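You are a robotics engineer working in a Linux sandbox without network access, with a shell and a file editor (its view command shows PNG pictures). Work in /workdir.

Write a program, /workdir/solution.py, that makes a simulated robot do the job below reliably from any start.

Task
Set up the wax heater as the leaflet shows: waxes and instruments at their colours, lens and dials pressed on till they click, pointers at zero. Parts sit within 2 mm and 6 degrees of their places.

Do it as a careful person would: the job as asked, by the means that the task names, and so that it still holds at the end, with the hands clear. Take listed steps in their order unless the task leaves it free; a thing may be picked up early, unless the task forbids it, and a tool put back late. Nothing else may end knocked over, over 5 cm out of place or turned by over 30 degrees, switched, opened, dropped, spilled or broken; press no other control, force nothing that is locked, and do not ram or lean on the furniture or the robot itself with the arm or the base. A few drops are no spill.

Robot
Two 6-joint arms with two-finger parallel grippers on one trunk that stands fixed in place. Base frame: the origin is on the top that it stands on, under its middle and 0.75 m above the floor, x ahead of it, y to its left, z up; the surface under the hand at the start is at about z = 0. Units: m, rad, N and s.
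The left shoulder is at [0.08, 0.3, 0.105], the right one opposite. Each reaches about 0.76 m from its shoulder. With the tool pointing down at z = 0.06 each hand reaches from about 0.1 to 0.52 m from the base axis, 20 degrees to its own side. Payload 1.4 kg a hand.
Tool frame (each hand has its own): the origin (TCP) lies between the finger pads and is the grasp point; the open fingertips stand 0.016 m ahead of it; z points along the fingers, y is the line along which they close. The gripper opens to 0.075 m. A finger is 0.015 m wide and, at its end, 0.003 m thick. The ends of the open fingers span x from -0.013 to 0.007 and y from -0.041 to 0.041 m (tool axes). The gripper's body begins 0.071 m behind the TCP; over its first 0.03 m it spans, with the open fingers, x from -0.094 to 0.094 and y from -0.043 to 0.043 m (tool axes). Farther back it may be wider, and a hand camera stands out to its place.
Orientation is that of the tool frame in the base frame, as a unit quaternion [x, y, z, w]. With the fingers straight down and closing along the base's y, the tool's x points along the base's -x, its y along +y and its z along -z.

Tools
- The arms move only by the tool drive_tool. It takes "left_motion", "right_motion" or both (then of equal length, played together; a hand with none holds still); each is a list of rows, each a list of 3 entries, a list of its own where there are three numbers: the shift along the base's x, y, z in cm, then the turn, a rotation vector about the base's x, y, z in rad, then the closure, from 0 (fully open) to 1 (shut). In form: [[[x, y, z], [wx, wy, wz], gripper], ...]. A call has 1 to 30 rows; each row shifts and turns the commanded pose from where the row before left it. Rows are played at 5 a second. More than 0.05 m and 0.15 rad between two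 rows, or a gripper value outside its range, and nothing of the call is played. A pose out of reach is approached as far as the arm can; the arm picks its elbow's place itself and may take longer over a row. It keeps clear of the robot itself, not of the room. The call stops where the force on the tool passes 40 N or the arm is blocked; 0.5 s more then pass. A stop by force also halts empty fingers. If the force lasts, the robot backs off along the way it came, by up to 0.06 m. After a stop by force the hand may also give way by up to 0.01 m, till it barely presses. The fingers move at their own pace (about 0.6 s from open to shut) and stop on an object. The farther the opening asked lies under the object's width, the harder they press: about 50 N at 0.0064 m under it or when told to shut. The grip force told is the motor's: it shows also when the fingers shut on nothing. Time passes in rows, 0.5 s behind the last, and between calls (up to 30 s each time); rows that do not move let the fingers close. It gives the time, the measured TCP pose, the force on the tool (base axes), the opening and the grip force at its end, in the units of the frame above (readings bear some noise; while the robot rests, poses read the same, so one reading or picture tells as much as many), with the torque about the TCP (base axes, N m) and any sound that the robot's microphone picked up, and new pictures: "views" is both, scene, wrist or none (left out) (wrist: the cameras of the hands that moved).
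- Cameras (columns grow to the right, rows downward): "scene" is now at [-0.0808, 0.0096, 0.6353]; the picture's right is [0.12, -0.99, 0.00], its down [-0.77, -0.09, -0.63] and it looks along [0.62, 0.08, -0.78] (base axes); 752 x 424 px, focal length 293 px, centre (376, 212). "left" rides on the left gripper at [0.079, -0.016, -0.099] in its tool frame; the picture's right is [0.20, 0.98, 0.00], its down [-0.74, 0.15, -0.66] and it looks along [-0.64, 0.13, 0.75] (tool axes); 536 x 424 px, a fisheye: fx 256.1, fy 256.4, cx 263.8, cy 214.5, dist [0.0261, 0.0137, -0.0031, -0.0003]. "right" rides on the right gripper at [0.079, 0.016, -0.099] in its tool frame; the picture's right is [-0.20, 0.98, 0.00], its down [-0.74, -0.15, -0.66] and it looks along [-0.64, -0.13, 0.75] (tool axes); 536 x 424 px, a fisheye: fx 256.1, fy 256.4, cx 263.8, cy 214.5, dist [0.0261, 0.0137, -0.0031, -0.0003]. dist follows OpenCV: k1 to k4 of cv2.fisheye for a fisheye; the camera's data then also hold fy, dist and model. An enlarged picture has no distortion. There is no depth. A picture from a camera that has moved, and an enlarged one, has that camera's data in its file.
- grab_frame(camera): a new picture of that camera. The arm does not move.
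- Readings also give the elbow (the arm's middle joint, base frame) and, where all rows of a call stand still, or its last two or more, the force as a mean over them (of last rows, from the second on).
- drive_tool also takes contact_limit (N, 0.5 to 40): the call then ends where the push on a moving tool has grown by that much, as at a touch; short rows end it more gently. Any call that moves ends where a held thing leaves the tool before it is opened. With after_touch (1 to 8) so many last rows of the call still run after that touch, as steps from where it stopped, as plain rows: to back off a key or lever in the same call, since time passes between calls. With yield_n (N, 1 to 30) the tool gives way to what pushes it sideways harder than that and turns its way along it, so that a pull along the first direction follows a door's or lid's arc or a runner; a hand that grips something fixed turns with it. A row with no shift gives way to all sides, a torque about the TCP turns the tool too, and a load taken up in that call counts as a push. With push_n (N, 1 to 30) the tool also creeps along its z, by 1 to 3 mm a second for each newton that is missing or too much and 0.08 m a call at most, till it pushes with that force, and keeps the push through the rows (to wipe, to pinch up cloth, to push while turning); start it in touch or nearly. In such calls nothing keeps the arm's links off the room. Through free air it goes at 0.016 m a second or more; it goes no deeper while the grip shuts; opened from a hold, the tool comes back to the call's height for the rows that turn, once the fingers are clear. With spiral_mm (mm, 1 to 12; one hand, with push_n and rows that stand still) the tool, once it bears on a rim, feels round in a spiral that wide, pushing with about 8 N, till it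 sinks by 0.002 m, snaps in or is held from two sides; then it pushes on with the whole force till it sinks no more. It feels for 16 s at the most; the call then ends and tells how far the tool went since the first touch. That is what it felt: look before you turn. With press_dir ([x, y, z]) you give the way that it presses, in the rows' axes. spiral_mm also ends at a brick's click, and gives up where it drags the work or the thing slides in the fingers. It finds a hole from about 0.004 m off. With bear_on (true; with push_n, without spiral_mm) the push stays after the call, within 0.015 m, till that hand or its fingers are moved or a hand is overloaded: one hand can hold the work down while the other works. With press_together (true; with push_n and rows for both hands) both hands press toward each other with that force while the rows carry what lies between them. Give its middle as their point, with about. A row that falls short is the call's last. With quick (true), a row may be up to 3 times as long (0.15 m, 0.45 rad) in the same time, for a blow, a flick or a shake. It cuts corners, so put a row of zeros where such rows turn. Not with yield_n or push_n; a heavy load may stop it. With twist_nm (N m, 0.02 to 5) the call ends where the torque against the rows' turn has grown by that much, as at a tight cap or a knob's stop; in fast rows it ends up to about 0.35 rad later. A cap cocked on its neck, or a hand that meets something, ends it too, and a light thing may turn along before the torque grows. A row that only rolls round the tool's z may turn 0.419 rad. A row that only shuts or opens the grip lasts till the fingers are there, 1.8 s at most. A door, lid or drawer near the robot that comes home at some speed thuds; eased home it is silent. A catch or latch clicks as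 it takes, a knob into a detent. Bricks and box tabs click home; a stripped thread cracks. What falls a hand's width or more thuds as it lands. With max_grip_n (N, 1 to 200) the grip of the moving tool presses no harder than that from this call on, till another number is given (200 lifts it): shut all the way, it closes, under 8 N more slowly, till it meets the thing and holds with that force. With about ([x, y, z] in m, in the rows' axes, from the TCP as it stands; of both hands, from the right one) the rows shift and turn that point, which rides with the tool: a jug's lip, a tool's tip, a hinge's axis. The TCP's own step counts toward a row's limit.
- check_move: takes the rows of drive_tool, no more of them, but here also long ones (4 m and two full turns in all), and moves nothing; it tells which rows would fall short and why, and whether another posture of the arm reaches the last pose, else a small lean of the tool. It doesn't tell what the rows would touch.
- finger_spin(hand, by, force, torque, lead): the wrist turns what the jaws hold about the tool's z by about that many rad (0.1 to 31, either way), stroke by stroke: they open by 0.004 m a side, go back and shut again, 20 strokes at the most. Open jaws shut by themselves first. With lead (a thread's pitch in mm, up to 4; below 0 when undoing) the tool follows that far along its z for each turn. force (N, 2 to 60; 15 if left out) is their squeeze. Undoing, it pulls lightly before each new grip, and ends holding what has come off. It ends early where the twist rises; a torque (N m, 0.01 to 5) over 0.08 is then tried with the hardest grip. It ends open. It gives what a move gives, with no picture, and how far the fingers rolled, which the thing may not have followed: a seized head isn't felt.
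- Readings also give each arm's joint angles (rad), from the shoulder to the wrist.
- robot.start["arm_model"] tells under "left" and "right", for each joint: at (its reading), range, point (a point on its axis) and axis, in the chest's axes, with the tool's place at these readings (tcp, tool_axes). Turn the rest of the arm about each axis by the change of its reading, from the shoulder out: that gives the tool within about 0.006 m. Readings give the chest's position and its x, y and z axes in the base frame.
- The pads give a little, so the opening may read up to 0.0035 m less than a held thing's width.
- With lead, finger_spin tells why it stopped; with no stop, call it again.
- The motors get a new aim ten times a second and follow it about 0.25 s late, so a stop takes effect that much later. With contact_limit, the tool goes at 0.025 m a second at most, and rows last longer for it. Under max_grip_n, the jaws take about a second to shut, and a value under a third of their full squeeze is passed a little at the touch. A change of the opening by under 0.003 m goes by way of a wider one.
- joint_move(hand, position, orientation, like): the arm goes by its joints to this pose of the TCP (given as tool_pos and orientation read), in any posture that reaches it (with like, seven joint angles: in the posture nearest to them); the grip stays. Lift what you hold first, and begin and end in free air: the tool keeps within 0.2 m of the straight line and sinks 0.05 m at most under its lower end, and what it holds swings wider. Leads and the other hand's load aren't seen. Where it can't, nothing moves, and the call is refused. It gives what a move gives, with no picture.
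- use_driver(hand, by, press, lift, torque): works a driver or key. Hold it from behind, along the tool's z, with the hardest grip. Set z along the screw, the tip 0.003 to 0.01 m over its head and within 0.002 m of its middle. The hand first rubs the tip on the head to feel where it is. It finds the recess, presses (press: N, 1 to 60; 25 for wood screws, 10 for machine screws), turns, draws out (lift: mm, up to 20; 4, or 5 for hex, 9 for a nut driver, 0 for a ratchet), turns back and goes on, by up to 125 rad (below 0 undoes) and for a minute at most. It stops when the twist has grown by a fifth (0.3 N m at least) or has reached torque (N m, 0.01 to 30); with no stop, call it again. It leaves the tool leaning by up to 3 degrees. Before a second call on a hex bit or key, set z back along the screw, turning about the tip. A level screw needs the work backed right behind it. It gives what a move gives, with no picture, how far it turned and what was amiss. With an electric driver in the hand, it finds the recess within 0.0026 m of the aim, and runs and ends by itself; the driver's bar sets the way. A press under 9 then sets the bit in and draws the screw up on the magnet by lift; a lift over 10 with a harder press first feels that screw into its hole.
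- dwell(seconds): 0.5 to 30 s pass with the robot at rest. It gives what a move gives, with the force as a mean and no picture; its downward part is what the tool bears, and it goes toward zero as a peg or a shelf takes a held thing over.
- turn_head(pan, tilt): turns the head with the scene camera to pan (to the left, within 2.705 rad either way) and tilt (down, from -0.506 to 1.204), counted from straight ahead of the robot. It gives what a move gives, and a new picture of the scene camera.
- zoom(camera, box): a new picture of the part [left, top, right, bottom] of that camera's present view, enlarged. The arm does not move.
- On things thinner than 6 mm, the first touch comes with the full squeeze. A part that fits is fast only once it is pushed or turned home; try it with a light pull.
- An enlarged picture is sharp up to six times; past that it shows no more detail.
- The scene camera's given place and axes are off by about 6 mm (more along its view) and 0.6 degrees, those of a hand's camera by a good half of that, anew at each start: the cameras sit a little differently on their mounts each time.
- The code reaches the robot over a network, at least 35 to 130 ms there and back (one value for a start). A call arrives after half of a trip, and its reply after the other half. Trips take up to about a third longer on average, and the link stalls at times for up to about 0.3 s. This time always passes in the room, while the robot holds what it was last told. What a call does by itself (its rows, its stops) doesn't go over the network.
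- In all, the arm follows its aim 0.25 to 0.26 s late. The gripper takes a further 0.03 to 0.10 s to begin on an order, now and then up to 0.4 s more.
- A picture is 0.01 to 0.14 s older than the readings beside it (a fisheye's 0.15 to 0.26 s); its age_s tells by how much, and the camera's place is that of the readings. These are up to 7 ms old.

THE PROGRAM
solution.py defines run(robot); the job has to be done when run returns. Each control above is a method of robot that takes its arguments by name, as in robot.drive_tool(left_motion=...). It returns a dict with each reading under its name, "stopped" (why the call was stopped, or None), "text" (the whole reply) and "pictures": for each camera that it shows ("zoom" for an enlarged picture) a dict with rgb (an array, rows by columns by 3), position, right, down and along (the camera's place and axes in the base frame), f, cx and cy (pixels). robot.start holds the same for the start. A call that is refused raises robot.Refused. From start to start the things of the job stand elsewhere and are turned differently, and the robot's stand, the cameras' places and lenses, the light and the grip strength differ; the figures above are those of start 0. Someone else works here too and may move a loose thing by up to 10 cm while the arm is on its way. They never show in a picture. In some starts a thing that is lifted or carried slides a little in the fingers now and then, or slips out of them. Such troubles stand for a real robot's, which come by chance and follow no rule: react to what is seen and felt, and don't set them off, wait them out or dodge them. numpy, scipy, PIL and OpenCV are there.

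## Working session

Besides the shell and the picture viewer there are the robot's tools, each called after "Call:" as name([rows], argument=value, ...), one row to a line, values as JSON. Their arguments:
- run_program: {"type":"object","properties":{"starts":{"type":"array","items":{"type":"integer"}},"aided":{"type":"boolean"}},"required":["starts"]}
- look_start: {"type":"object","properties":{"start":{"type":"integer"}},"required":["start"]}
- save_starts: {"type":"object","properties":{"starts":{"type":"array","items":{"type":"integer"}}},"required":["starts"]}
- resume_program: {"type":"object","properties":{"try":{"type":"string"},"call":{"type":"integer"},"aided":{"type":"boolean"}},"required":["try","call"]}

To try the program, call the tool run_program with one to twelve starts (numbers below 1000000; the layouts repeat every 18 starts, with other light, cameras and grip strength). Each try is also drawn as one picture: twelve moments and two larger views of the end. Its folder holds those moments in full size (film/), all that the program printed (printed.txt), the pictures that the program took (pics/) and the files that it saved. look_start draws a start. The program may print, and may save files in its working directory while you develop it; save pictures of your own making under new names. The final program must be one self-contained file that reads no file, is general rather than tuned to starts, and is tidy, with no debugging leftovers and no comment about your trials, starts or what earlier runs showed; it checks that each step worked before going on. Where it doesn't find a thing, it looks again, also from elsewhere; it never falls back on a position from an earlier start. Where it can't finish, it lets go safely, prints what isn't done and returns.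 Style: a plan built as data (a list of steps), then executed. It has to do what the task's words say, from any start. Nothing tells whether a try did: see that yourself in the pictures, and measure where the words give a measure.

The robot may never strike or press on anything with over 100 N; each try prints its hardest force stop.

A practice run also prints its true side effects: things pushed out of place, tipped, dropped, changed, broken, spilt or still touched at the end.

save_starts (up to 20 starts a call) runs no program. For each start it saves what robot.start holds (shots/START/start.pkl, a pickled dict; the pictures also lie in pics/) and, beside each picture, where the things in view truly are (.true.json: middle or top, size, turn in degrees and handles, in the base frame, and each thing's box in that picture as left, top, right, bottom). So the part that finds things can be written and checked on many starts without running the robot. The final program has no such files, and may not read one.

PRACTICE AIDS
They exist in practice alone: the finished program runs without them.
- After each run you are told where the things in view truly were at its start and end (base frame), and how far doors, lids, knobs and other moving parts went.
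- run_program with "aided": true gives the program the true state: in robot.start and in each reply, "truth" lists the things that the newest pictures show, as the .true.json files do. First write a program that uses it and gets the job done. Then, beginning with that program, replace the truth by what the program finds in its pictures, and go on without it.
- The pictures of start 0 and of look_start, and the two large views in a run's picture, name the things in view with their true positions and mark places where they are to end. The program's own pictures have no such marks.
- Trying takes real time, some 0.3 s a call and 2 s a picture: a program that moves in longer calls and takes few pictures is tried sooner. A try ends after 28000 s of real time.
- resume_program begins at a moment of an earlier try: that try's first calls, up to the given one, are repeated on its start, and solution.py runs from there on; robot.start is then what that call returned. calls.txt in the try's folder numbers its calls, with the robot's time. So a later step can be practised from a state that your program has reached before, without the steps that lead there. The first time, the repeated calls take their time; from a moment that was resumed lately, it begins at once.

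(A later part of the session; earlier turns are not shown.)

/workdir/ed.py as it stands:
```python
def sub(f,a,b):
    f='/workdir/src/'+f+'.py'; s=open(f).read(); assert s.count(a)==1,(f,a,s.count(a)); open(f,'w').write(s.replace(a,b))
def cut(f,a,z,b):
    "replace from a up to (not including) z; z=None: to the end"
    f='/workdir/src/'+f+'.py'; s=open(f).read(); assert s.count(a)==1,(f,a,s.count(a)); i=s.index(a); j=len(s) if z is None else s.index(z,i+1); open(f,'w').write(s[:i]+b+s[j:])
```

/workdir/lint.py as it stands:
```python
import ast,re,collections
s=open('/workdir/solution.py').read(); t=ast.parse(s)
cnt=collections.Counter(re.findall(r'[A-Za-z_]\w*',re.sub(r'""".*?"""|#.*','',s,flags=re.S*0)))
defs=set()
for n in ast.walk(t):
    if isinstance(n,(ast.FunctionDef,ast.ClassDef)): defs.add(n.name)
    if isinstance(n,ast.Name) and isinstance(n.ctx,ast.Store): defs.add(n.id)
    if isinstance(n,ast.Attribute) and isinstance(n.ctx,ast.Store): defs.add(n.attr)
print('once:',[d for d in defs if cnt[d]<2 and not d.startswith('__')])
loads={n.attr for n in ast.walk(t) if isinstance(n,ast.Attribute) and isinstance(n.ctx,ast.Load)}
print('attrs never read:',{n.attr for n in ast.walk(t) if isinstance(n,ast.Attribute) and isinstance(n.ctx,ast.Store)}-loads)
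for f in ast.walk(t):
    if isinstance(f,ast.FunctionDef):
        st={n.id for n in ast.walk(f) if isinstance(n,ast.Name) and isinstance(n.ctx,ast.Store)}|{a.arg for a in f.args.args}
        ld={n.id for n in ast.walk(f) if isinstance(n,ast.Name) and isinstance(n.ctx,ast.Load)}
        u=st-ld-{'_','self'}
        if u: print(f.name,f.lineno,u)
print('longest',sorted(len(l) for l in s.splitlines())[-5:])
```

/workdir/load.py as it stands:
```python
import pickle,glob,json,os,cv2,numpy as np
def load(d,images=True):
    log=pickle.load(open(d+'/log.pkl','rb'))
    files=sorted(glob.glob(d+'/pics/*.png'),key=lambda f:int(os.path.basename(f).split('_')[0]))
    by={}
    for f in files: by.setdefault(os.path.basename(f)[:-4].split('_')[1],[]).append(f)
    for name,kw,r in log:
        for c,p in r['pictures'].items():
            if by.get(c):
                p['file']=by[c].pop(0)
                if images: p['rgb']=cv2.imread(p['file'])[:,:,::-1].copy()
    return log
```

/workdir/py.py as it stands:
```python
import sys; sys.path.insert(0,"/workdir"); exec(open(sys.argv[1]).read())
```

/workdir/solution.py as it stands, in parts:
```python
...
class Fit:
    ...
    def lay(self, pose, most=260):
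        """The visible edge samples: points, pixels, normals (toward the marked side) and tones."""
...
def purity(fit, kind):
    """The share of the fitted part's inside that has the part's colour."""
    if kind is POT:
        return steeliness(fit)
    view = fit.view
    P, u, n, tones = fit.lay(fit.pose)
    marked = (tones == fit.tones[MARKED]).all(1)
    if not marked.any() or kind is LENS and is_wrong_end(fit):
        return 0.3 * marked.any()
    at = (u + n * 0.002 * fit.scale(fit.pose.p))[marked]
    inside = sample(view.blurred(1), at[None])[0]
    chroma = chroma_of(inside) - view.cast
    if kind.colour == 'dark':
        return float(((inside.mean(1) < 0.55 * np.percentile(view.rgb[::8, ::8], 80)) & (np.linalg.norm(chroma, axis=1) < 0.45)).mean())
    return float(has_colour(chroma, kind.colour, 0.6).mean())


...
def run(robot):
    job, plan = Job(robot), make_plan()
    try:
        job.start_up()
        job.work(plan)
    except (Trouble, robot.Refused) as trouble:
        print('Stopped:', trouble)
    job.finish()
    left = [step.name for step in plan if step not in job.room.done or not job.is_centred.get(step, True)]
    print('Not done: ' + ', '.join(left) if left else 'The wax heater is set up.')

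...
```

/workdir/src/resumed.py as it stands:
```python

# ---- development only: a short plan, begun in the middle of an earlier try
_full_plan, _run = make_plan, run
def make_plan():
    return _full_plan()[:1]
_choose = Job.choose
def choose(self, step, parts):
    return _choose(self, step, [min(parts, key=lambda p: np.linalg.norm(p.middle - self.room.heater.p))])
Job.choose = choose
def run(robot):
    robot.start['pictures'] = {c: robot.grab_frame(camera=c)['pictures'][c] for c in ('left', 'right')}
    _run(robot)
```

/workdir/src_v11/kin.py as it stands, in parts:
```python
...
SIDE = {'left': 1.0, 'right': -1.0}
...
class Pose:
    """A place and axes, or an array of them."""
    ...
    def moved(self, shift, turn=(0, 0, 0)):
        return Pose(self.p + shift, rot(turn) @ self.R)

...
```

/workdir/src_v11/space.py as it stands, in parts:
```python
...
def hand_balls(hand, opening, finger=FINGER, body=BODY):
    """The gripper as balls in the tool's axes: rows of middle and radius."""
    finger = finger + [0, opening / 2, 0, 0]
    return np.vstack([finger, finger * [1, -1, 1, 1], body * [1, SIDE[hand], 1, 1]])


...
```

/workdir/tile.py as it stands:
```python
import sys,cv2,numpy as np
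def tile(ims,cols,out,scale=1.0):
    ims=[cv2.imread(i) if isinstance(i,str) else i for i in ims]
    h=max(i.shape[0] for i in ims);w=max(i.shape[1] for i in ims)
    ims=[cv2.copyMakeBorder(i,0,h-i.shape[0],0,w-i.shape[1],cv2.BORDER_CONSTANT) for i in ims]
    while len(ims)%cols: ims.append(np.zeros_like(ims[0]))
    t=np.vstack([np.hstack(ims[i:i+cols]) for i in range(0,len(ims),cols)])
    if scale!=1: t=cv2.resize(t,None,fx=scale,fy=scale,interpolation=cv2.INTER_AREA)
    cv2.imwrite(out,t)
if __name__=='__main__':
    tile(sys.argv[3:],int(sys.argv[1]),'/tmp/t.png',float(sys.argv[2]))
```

```bash
cd /workdir && cat > t_touch.py <<'E'
# t_touch.py RUN x y z (mm): the calls in which a hand came nearest to that point
from lib import *
log=load('runs/'+sys.argv[2],False); P=np.array([float(v) for v in sys.argv[3:6]])/1000; last=log[0][2]; out=[]
for n,(c,a,r) in enumerate(log):
    if c=='drive_tool':
        for h in SIDE:
            if h+'_motion' in a:
                T=Pose(last[h+'_tool_pos'],Rotation.from_quat(last[h+'_orientation']).as_matrix()); B=hand_balls(h,r[h+'_grip_width']); best=9
                for row in a[h+'_motion']:
                    T=T.moved(np.array(row[0])/100,row[1]); best=min(best,(np.linalg.norm(T@B[:,:3]-P,axis=1)-B[:,3]).min())
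                out.append((round(best*1000),n,h))
    if 'left_tool_pos' in r: last=r
print(sorted(out)[:8])
E
python3 py.py t_touch.py 034_start130 211 196 20; python3 py.py t_touch.py 034_start130 232 219 20; grep survey runs/034_start130/out.txt | cut -c1-700; grep survey runs/033_start130/out.txt | head -2| grep -o "lid:[^ ]*" | tr '\n' ' '
```

```text
[(49, 87, 'left'), (52, 81, 'left'), (53, 80, 'left'), (53, 82, 'left'), (53, 83, 'left'), (57, 101, 'left'), (58, 89, 'left'), (58, 104, 'left')]
[(34, 107, 'left'), (34, 108, 'left'), (34, 109, 'left'), (37, 89, 'left'), (39, 81, 'left'), (39, 82, 'left'), (39, 83, 'left'), (39, 101, 'left')]
[16] survey [315.4  14.9   0. ] stan:0.88(528,-274,1.0) inst:0.97(407,-261,1.0) inst:0.97(407,-331,1.0) inst:0.96(407,-191,1.0) lens:0.95(47,-152,1.0) plug:0.92(513,356,1.0) dial:0.91(290,-316,1.0) plug:0.90(334,343,1.0) dial:0.88(198,-183,1.0) plug:0.82(198,40,1.0) plug:0.81(426,-15,-0.0) lid:0.78(493,467,1.0) lid:0.75(213,196,1.0) lid:0.74(281,200,1.0) pot:0.74(454,290,1.0) lid:0.67(190,368,1.0) pot:0.67(424,416,1.0)
lid:0.79(493,467,1.0) lid:0.77(212,196,1.0) lid:0.75(283,186,1.0) lid:0.68(190,368,1.0) lid:0.77(493,467,1.0) lid:0.76(213,196,1.0) lid:0.73(281,200,1.0) lid:0.67(190,368,1.0) 
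```

```bash
cd /workdir && cat > /tmp/e.py <<'E'
from ed import *
sub('survey', "    P, u, n, tones = fit.lay(fit.pose)\n    marked", "    _, u, n, tones = fit.lay(fit.pose)\n    marked")
E
PYTHONPATH=. python3 /tmp/e.py; cat strip.py; python3 strip.py && python3 -c "import solution" && python3 lint.py; wc solution.py; head -30 solution.py; grep -n -E "say\(|keep\(|open\(|pickle|time\." solution.py; grep -n "#" solution.py | grep -v "# -----" | cut -c1-220
```

```text
# builds the final solution.py: no development logging
import re,ast
mods='kin cam fit turned shapes parts survey space arm plan motion sight job'.split()
s=''.join(open(f'/workdir/src/{m}.py').read() for m in mods)
s=''.join(l for l in s.splitlines(True) if not re.match(r'\s*(say|keep)\(',l))
ast.parse(s); assert not re.search(r'\bsay\(|[^_.]\bkeep\(',s)
open('/workdir/solution.py','w').write(s); print(len(s.splitlines()),'lines')
2459 lines
once: []
attrs never read: {'slack'}
edges 476 {'eye'}
edges 547 {'eye'}
longest [153, 153, 153, 155, 156]
  2459  16932 129202 solution.py
import copy
import functools

import cv2
import numpy as np
from scipy.spatial.transform import Rotation

# ---------------------------------------------------------------- geometry
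X, Y, Z = np.eye(3)
DOWN = np.diag([-1.0, 1.0, -1.0])
SIDE = {'left': 1.0, 'right': -1.0}
LOW = np.array([-2.583, -1.536, 0.55, -1.536, 0.035, -2.059])
HIGH = np.array([3.019, 2.059, 3.054, 1.536, 3.107, 2.059])
SHOULDER_R, SHOULDER_Z, UPPER, FORE, WRIST = 0.02, 0.105, 0.264, (0.245, 0.06), 0.074
TOOL = np.array([0.044, 0.0, 0.1663])
HINGES = np.array([np.cross(np.eye(3), axis) for axis in (Z, Y, Y, Y, X, Z)])


def rot(v):
    return cv2.Rodrigues(np.asarray(v, float))[0]


def rotvec(R):
    return Rotation.from_matrix(R).as_rotvec()


def unit(v):
    return np.asarray(v, float) / np.linalg.norm(v)


277:# A tone tells how an edge looks: weights for the relative step in red, green and blue toward the
278:# marked side, a weight for the step's size, and how much the edge counts in a fit's score.
565:# Chroma: the logarithms of red and of blue over green, in neutral light.
1377:# Holds: the point (x, z) of the part between the pads, how far behind the fingertips it lies and the width held, in mm; a cost.
1378:# None: as deep as the table lets the fingertips go when the part lies on it.
1387:# A round part that lies along a wall is taken by its two ends: how far past its axis the fingertips go, in mm.
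1559:    tables[0] += 25 * np.exp(-((seat @ grips.tools).R @ arms[0].mount.p)[..., 2].clip(0) / 0.018)  # the camera has to look down on the seat
1873:                if self.room.heater is heater:  # a calibration only holds if the heater has stood still through it
```

```bash
cd /workdir && grep -n "\.slack" solution.py; sed -n 175,565p solution.py
```

```text
416:        self.slack = slack

    def pixels(self, local):
        """Pixels of points given in the camera's own axes."""
        if self.dist is None:
            return local[..., :2] / np.maximum(local[..., 2:], 1e-4) * self.f + self.c
        r = np.hypot(local[..., 0], local[..., 1]) + 1e-12
        scale = self.bend(np.arctan2(r, local[..., 2])) / r
        return local[..., :2] * scale[..., None] * self.f + self.c

    def project(self, points):
        return self.pixels((np.asarray(points, float) - self.p) @ self.R)

    def rays(self, px):
        xy = (np.asarray(px, float) - self.c) / self.f
        if self.dist is None:
            local = np.concatenate([xy, np.ones_like(xy[..., :1])], -1)
        else:
            r = np.linalg.norm(xy, axis=-1, keepdims=True) + 1e-12
            theta = r.copy()
            for _ in range(6):
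                theta = theta * r / self.bend(theta)
            local = np.concatenate([xy / r * np.sin(theta), np.cos(theta)], -1)
        return local / np.linalg.norm(local, axis=-1, keepdims=True) @ self.R.T

    def on_level(self, px, z):
        d = self.rays(px)
        return self.p + d * ((z - self.p[2]) / np.minimum(d[..., 2:], -1e-3))

    def blurred(self, step):
        if step not in self.blurs:
            self.blurs[step] = cv2.GaussianBlur(self.rgb.astype(np.float32), (0, 0), 0.7 * step)
        return self.blurs[step]

    def shows(self, points, px):
        """Whether these points, at these pixels, lie in the picture and outside its mask."""
        h, w = self.rgb.shape[:2]
        ok = (px[..., 0] > 3) & (px[..., 0] < w - 4) & (px[..., 1] > 3) & (px[..., 1] < h - 4)
        ok &= (points - self.p) @ self.R[:, 2] > 0.01
        if self.mask is not None:
            ok[ok] = self.mask[px[ok][:, 1].astype(int), px[ok][:, 0].astype(int)] == 0
        return ok

    def paint(self, mask, points, grow=0):
        """Marks in mask the convex hull of these points."""
        points = points[(points - self.p) @ self.R[:, 2] > 0.02]
        if len(points) > 2:
            hull = cv2.convexHull(np.clip(self.project(points), -2e4, 2e4).round().astype(np.int32))
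            cv2.fillConvexPoly(mask, hull, 1)
            cv2.polylines(mask, [hull], True, 1, 2 * int(grow) + 1)
        return mask

    def blank(self):
        return np.zeros(self.rgb.shape[:2], np.uint8)


def stitch(views, f):
    """One view from enlarged pictures of the same camera."""
    ends = np.array([[-v.c / v.f, (np.array(v.rgb.shape[1::-1]) - 1 - v.c) / v.f] for v in views])
    low, high = ends[:, 0].min(0), ends[:, 1].max(0)
    whole, size = copy.copy(views[0]), tuple(int(n) for n in (high - low) * f)
    whole.f, whole.c, whole.blurs = np.array([f, f], float), -low * f, {}
    total, weight = np.zeros((*size[::-1], 3), np.float32), np.zeros(size[::-1], np.float32)
    for v in views:
        k = f / v.f[0]
        M = np.column_stack([np.eye(2) * k, whole.c - k * v.c])
        fade = cv2.distanceTransform(np.pad(np.ones(np.subtract(v.rgb.shape[:2], 2), np.uint8), 1), cv2.DIST_L1, 3)
        fade = cv2.warpAffine(fade + 0.01, M, size)
        total += cv2.warpAffine(v.rgb, M, size, borderMode=cv2.BORDER_REPLICATE) * fade[..., None]
        weight += fade
    whole.rgb = (total / (weight[..., None] + 1e-9) + 0.5).astype(np.uint8)
    return whole


# ---------------------------------------------------------------- fitting outlines to pictures
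def segment(a, b, step, tag):
    """Edge samples: rows of point, tangent and tag. Seen from outside, the marked side lies to the left."""
    a, b = np.array(a, float), np.array(b, float)
    n = max(1, int(np.linalg.norm(b - a) / step + 0.5))
    points = a + (b - a) * ((np.arange(n) + 0.5) / n)[:, None]
    return np.column_stack([points, np.tile(unit(b - a), (n, 1)), np.full(n, tag)])


def circle(centre, radius, n, tag):
    a = 2 * np.pi * (np.arange(n) + 0.5) / n
    c, s, o = np.cos(a), np.sin(a), np.zeros(n)
    return np.column_stack([np.column_stack([c, s, o]) * radius + centre, -s, c, o, np.full(n, tag)])


def rectangle(x0, x1, y0, y1, z, step, tag):
    c = [(x0, y0, z), (x1, y0, z), (x1, y1, z), (x0, y1, z)]
    return np.vstack([segment(c[i], c[(i + 1) % 4], step, tag) for i in range(4)])


def sample(image, px):
    return cv2.remap(image, px.astype(np.float32), None, cv2.INTER_LINEAR, borderMode=cv2.BORDER_REPLICATE)


def spread(shift, turn):
    """Information matrix of a pose that is known to within these shifts and turns."""
    return np.diag(1.0 / np.concatenate([np.broadcast_to(shift, 3), np.broadcast_to(turn, 3)]) ** 2)


# A tone tells how an edge looks: weights for the relative step in red, green and blue toward the
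# marked side, a weight for the step's size, and how much the edge counts in a fit's score.
def step_tone(inner, outer):
    step = np.log(np.divide(inner, outer))
    gain = 1 / (0.2 * np.linalg.norm(step))
    return [*(2 * gain * unit(step)), -gain, 1]


def hue_tone(chroma, plain=0.8):
    step = np.array([chroma[0], 0, chroma[1]])
    return [*(unit(step - step.mean()) / (0.05 + 0.07 * np.linalg.norm(step))), plain, 1]


DARK_TONE, LIGHT_TONE = [-2.4, -2.4, -2.4, 0, 1], [1.6, 1.6, 1.6, 0, 1]
PLAIN_TONE, CREASE_TONE = [0, 0, 0, 12, 1], [0, 0, 0, 12, 0.3]


class Fit:
    """Moves a shape till its edges lie on a picture's edges. Blur may swell the whole outline by about BLEED pixels.
    score: the share of its edges that are found; cover: the same, with edges that crowd together counted once; seen: the share in view."""
    BLEED = 0.3

    def __init__(self, view, shape, screens=()):
        self.view, self.shape, self.screens = view, shape, screens
        self.tones = np.array(shape.tones, np.float32)
        self.pose, self.info, self.score, self.cover, self.seen = None, np.zeros((6, 6)), 0.0, 0.0, 0.0

    def lay(self, pose, most=260):
        """The visible edge samples: points, pixels, normals (toward the marked side) and tones."""
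        view = self.view
        edges = self.shape.edges(pose.inv @ view.p)
        edges = edges[::len(edges) // most + 1]
        P = pose @ edges[:, :3]
        u = view.project(P)
        t = view.project(P + edges[:, 3:6] @ pose.R.T * 1e-4) - u
        t /= np.linalg.norm(t, axis=1, keepdims=True) + 1e-12
        ok = view.shows(P, u)
        for screen in self.screens:
            ok &= ~screen.hides(P, view.p)
        self.seen = ok.mean() if len(ok) else 0.0
        return P[ok], u[ok], np.column_stack([t[:, 1], -t[:, 0]])[ok], self.tones[edges[ok, 6].astype(int)]

    @staticmethod
    def contrast(step, tones):
        return (step @ tones[:, :3, None])[..., 0] + np.sqrt((step * step) @ np.ones(3, np.float32)) * tones[:, 3:4]

    def strength(self, u, n, tones, half, step):
        """How well the picture matches each edge at offsets along its normal."""
        s = np.arange(-half - 3, half + 4) * step
        at, image = u[:, None] + n[:, None] * s[None, :, None], self.view.blurred(step)
        line = sum(sample(image, at + n[:, None, ::-1] * [k, -k]) for k in (-1.3 * step, 0, 1.3 * step)) / 3
        return s[3:-3], self.contrast((line[:, 4:-2] - line[:, 2:-4]) / ((line[:, 6:] + line[:, :-6]) / 2 + 15), tones)

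    def run(self, pose, info, reach, prior=None):
        """Refines pose, searching reach pixels around the edges. info tells how well prior is known."""
        prior = prior or pose
        self.pose, self.score = pose, 0.0
        known = np.pad(info, (0, 1))
        known[6, 6] = 1 / (self.BLEED ** 2 + (getattr(self.shape, 'slack', 0) * self.scale(pose.p)) ** 2)
        stages = [reach]
        while stages[-1] > 3.1:
            stages.append(max(3.0, stages[-1] * 0.55))
        for reach in stages + stages[-1:]:
            P, u, n, tones = self.lay(pose)
            if len(P) < 10:
                return self
            step = 1 if reach <= 9 else 2 if reach <= 20 else 4
            s, g = self.strength(u, n, tones, int(np.ceil(reach / step)) + 1, step)
            left, mid, right = g[:, :-2], g[:, 1:-1], g[:, 2:]
            peak = np.where((mid >= left) & (mid > right), np.tanh(np.maximum(mid, 0)) ** 2, 0)
            where = s[1:-1] + step * np.clip(0.5 * (left - right) / np.minimum(left - 2 * mid + right, -1e-9), -0.5, 0.5)
            slope = ((self.view.project(P + np.eye(3)[:, None] * 1e-5) - u) * n).sum(2).T * 1e5
            J = np.column_stack([slope, np.cross(P - pose.p, slope), np.ones(len(P))])
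            off, d = np.append(pose.minus(prior), 0), np.zeros(7)
            for width in np.geomspace(reach * 0.6, max(0.8, reach * 0.2), 5):
                like = peak * np.exp(-0.5 * ((where - (J @ d)[:, None]) / width) ** 2)
                like /= like.sum(1, keepdims=True) + 0.08
                weight = like.sum(1) * min(1.0, 60.0 / len(P)) / (0.6 * width) ** 2
                goal = (like * where).sum(1) / (like.sum(1) + 1e-9)
                H = J.T @ (J * weight[:, None])
                d = np.linalg.solve(H + known, J.T @ (weight * goal) - known @ off)
            pose = pose.moved(d[:3], d[3:6])
        slack = max(1.0, 2e-4 * np.linalg.norm(slope, axis=1).mean())
        support = (peak * np.exp(-0.5 * ((where - (J @ d)[:, None]) / slack) ** 2)).max(1)
        self.info = H[:6, :6] - np.outer(H[6, :6], H[6, :6]) / (H[6, 6] + known[6, 6])
        self.pose, self.score = pose, float(np.average(support, weights=tones[:, 4]))
        crowd = np.exp(-((u[:, None] - u) ** 2).sum(2) / (4 * slack) ** 2) @ tones[:, 4]
        self.cover = float(np.average(support, weights=tones[:, 4] / crowd))
        return self

    def search(self, pose, info, reach, step):
        """Shifts pose to where its outline meets the most edges; gives it and a score."""
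        P, u, n, tones = self.lay(pose, 90)
        if len(P) < 10:
            return pose, 0.0
        g = np.arange(-(reach // step), reach // step + 1) * step
        shifts = np.array([(x, y) for x in g for y in g if x * x + y * y <= 1.3 * reach ** 2], np.float32)
        grid = np.tile((u + n * step).astype(np.float32), len(shifts)) + shifts.ravel()
        across = np.tile((n * 2 * step).astype(np.float32), len(shifts))
        a, b = (sample(self.view.blurred(step), at.reshape(len(u), -1, 2)) for at in (grid, grid - across))
        match = np.tanh(np.maximum(self.contrast((a - b) / ((a + b) / 2 + 15), tones), 0))
        total = tones[:, 4] @ match / tones[:, 4].sum() * (1 - 0.08 * (shifts ** 2).sum(1) / reach ** 2)
        mid = P.mean(0)
        ray = self.view.rays(self.view.project(mid) + shifts[np.argmax(total)])
        depth = ray @ info[:3, :3] @ (mid - self.view.p) / (ray @ info[:3, :3] @ ray)
        return pose.moved(self.view.p + ray * depth - mid), float(total.max())

    def scale(self, point):
        """Pixels per metre at a point."""
        return self.view.f[0] / max(0.03, (point - self.view.p) @ self.view.R[:, 2])

    def near(self, poses, reach, info, keep=1):
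        """The best fit within about reach metres of any of these poses."""
        scale = self.scale(poses[0].p)
        coarse = scale * max(0.0015, reach / 16)
        step = 2 if coarse < 3 else 4 if coarse < 7 else 8
        found = sorted((self.search(p, info, max(step, scale * reach), step) for p in poses), key=lambda f: -f[1])
        fits = [copy.copy(self).run(pose, info, max(1.5 * step + 2, 0.003 * scale)) for pose, _ in found[:keep]]
        return max(fits, key=lambda f: f.score)

    def sighting(self, known, doubt):
        """Where the camera stood, with its information matrix, if the thing is at known to within doubt."""
        eye = known @ self.pose.inv @ Pose(self.view.p, self.view.R)
        info = self.info - self.info @ np.linalg.solve(self.info + doubt, self.info)
        lever = np.eye(6)
        lever[:3, 3:] = np.cross(known.p - eye.p, np.eye(3))
        return eye, lever.T @ info @ lever


# ---------------------------------------------------------------- outlines
SKIP, MARKED, PLAIN, CREASE, WHITE = -1, 0, 1, 2, 3


class Turned:
    """A solid of revolution. Its profile runs from the bottom's middle out, up and in again, in mm:
    radius, height, the tag of the face that begins there, and how that corner shows between two
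    visible faces (0 not, 1 faintly, 2 clearly, 3 as the foot of that face). slack: how well its size is known."""

    def __init__(self, profile, tone=DARK_TONE, step=0.0012, slack=0.00006):
        self.slack = slack
        self.tones = [tone, PLAIN_TONE, CREASE_TONE, LIGHT_TONE]
        table = np.array(profile, float)
        self.corner, self.face = table[:, :2] / 1000, table[:-1, 2].astype(int)
        self.crease = np.array([SKIP, CREASE, PLAIN, MARKED])[table[:, 3].astype(int)]
        self.run = np.diff(self.corner, axis=0)
        self.normal = self.run[:, ::-1] * [1, -1] / np.linalg.norm(self.run, axis=1, keepdims=True)
        self.level = (self.normal * self.corner[:-1]).sum(1)
        self.step = step
        count = np.ceil(2 * np.pi * self.corner[1:-1, 0] / step).astype(int)
        self.ring = np.repeat(np.arange(1, len(table) - 1), count)
        self.angle = np.concatenate([np.linspace(0, 2 * np.pi, n, endpoint=False) for n in count])

    def hides(self, points, eye):
        """Whether the solid lies between each point and the eye."""
        p, d = points[:, None], (eye - points)[:, None]
        nr, nz = self.normal.T
        k, m = self.level - nz * p[..., 2], -nz * d[..., 2]
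        a = nr ** 2 * (d[..., :2] ** 2).sum(2) - m * m + 1e-18
        b = nr ** 2 * (p[..., :2] * d[..., :2]).sum(2) - k * m
        root = b * b - a * (nr ** 2 * (p[..., :2] ** 2).sum(2) - k * k)
        hit = np.zeros(len(points), bool)
        for sign in (1, -1):
            t = (sign * np.sqrt(np.maximum(root, 0)) - b) / a
            at = p + d * t[..., None]
            rz = np.stack([np.hypot(at[..., 0], at[..., 1]), at[..., 2]], -1) - self.corner[:-1]
            along = (rz * self.run).sum(2) / (self.run ** 2).sum(1)
            hit |= ((t > 0) & (t < 1) & (along >= 0) & (along <= 1) & (np.abs((rz * self.normal).sum(2)) < 1e-6)).any(1)
        return hit

    def edges(self, eye):
        def spun(rz, angle):
            return np.column_stack([rz[..., 0] * np.cos(angle), rz[..., 0] * np.sin(angle), rz[..., 1] + 0 * angle])

        i, angle = self.ring, self.angle
        points, before, after = (spun(rz, angle) for rz in (self.corner[i], self.normal[i - 1], self.normal[i]))
        sees_before, sees_after = (((eye - points) * n).sum(1) > 0 for n in (before, after))
        tags = np.where(sees_before & sees_after, self.crease[i],
                        np.where(sees_after, self.face[i], np.where(sees_before, self.face[i - 1], SKIP)))
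        tangents = np.column_stack([-np.sin(angle), np.cos(angle), 0 * angle]) * np.where(sees_after, 1, -1)[:, None]
        rows, outward = [np.column_stack([points, tangents, tags])], [(before + after) / 2]
        for k, (nr, nz) in enumerate(self.normal):
            c = (self.level[k] - nz * eye[2]) / (nr * np.hypot(eye[0], eye[1]) + 1e-12)
            if nr > 0.01 and abs(c) < 1:
                for side in (1, -1):
                    at = np.array([np.arctan2(eye[1], eye[0]) + side * np.arccos(c)])
                    ends = [spun(self.corner[j], at)[0] for j in (k, k + 1)][::side]
                    rows.append(segment(*ends, self.step, self.face[k]))
                    outward.append(np.repeat(spun(self.normal[k], at), len(rows[-1]), 0))
        rows, outward = np.vstack(rows), np.vstack(outward)
        used = rows[:, 6] != SKIP
        return rows[used][~self.hides(rows[used, :3] + outward[used] * 1e-4, eye)]


class Marks:
    """Fixed edges on a flat top."""

    def __init__(self, rows, tones):
        self.rows, self.tones = np.vstack(rows), tones

    def edges(self, eye):
        return self.rows


class Lofted:
    """A dark solid through rectangles at rising heights: rows of z, x0, x1, y0 and y1, in mm."""
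    tones = [DARK_TONE]

    def __init__(self, sections, step):
        self.rings = np.array([[(x0, y0, z), (x1, y0, z), (x1, y1, z), (x0, y1, z)] for z, x0, x1, y0, y1 in sections]) / 1000
        last = len(sections) - 1
        faces = [[(0, i) for i in (3, 2, 1, 0)], [(last, i) for i in range(4)]]
        faces += [[(k, i), (k, (i + 1) % 4), (k + 1, (i + 1) % 4), (k + 1, i)] for k in range(last) for i in range(4)]
        corners = np.array([[self.rings[c] for c in face] for face in faces])
        self.middle, self.normal = corners.mean(1), np.cross(corners[:, 2] - corners[:, 0], corners[:, 3] - corners[:, 1])
        owner = {(face[i - 1], face[i]): n for n, face in enumerate(faces) for i in range(4)}
        self.sides = [(n, owner[b, a], segment(self.rings[a], self.rings[b], step, MARKED)) for (a, b), n in owner.items()]

    def edges(self, eye):
        seen = ((eye - self.middle) * self.normal).sum(1) > 0
        return np.vstack([np.zeros((0, 7))] + [rows for near, far, rows in self.sides if seen[near] and not seen[far]])


class MatShape(Lofted):
    """A mat's outline, as far as it lies within reach of a point."""
    tones = [step_tone((118, 120, 124), (185, 172, 146))]

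    def __init__(self, point=Z * 0, reach=1.0):
        super().__init__([(z, -130, 130, -130, 130) for z in (0, 8)], 0.002)
        self.point, self.reach = point, reach

    def edges(self, eye):
        rows = super().edges(eye)
        return rows[np.linalg.norm(rows[:, :3] - self.point, axis=1) < self.reach]


class Fingers:
    """Both fingers at an opening, in the tool's axes."""
    tones = [DARK_TONE]
    SECTIONS = ((-54, -65, 7.7, 3.5, 24.5), (-13, -31, 7.4, 0.8, 7.7), (14.8, -6, 6.5, 0, 3), (16, -4.5, 5.5, 0.1, 2))

    def __init__(self, opening):
        half = opening * 500
        self.both = [Lofted([(z, x0, x1, *sorted((s * (y0 + half), s * (y1 + half)))) for z, x0, x1, y0, y1 in self.SECTIONS],
                            0.0006) for s in (1, -1)]

    def edges(self, eye):
        rows = np.vstack([finger.edges(eye) for finger in self.both])
        return rows[rows[:, 2] > -0.03]


class DialShape(Turned):
    """The dial, with its pointer along y and twelve ribs round its lower part."""

    def __init__(self):
        super().__init__([(0, 0, MARKED, 0), (12.47, 0, MARKED, 0), (12.47, 11.3, MARKED, 0), (12.47, 14.5, MARKED, 1),
                          (11.03, 16, MARKED, 1), (0, 16, SKIP, 0)])
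        self.pointer = rectangle(-0.0013, 0.0013, 0.0019, 0.0112, 0.0162, 0.0007, WHITE)

    def edges(self, eye):
        rows = super().edges(eye)
        rib = np.where(rows[:, 5] == 0, np.abs(np.cos(6 * np.arctan2(rows[:, 1], rows[:, 0]))), 0.75)
        rows[:, :2] *= 1 + 0.049 * (rib * (rows[:, 2] < 0.0113))[:, None]
        return np.vstack([rows, self.pointer[:len(self.pointer) * (eye[2] > 0.03)]])


class WaxTop:
    """The flat top of a wax in its pot, where it is lighter than the chamfer round it."""
    tones = [[2.5, 2.5, 2.5, 1.5, 1]]

    @staticmethod
    def edges(eye):
        return circle(Z * 0, 0.012, 90, 0)


class LidShape(Turned):
    """The lid: a dark knob on a clear disc, through which its spigot shows."""

    def __init__(self):
        knob = [(6.45, 8.9, MARKED, 3), (7.6, 21.9, MARKED, 1), (6.5, 23, MARKED, 1), (0, 23, SKIP, 0)]
        super().__init__([(0, 6, SKIP, 0), (19.5, 6, PLAIN, 0), (19.5, 8, PLAIN, 1)] + knob)
        self.knob = Turned([(0, 8.9, SKIP, 0)] + knob)
        self.spigot = Turned([(0, 0, SKIP, 0), (13, 0, CREASE, 0), (15.1, 2.65, CREASE, 0), (15.1, 6, CREASE, 0), (0, 6, SKIP, 0)])

    def edges(self, eye):
        under = self.spigot.edges(eye)
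        return np.vstack([super().edges(eye), under[~self.knob.hides(under[:, :3], eye)]])


# Chroma: the logarithms of red and of blue over green, in neutral light.
```

```bash
cd /workdir && cat > /tmp/e.py <<'E'
from ed import *
sub('job', "    except (Trouble, robot.Refused) as trouble:\n", "    except Exception as trouble:  # whatever has gone wrong, the hands still let go safely\n")
E
PYTHONPATH=. python3 /tmp/e.py; python3 strip.py && python3 -c "import solution" && cp solution.py final_v12.py && cp -r src src_v12; tail -14 solution.py
```

```text
2459 lines
            except Trouble as trouble:
                self.recover(trouble)


def run(robot):
    job, plan = Job(robot), make_plan()
    try:
        job.start_up()
        job.work(plan)
    except Exception as trouble:  # whatever has gone wrong, the hands still let go safely
        print('Stopped:', trouble)
    job.finish()
    left = [step.name for step in plan if step not in job.room.done or not job.is_centred.get(step, True)]
    print('Not done: ' + ', '.join(left) if left else 'The wax heater is set up.')
```

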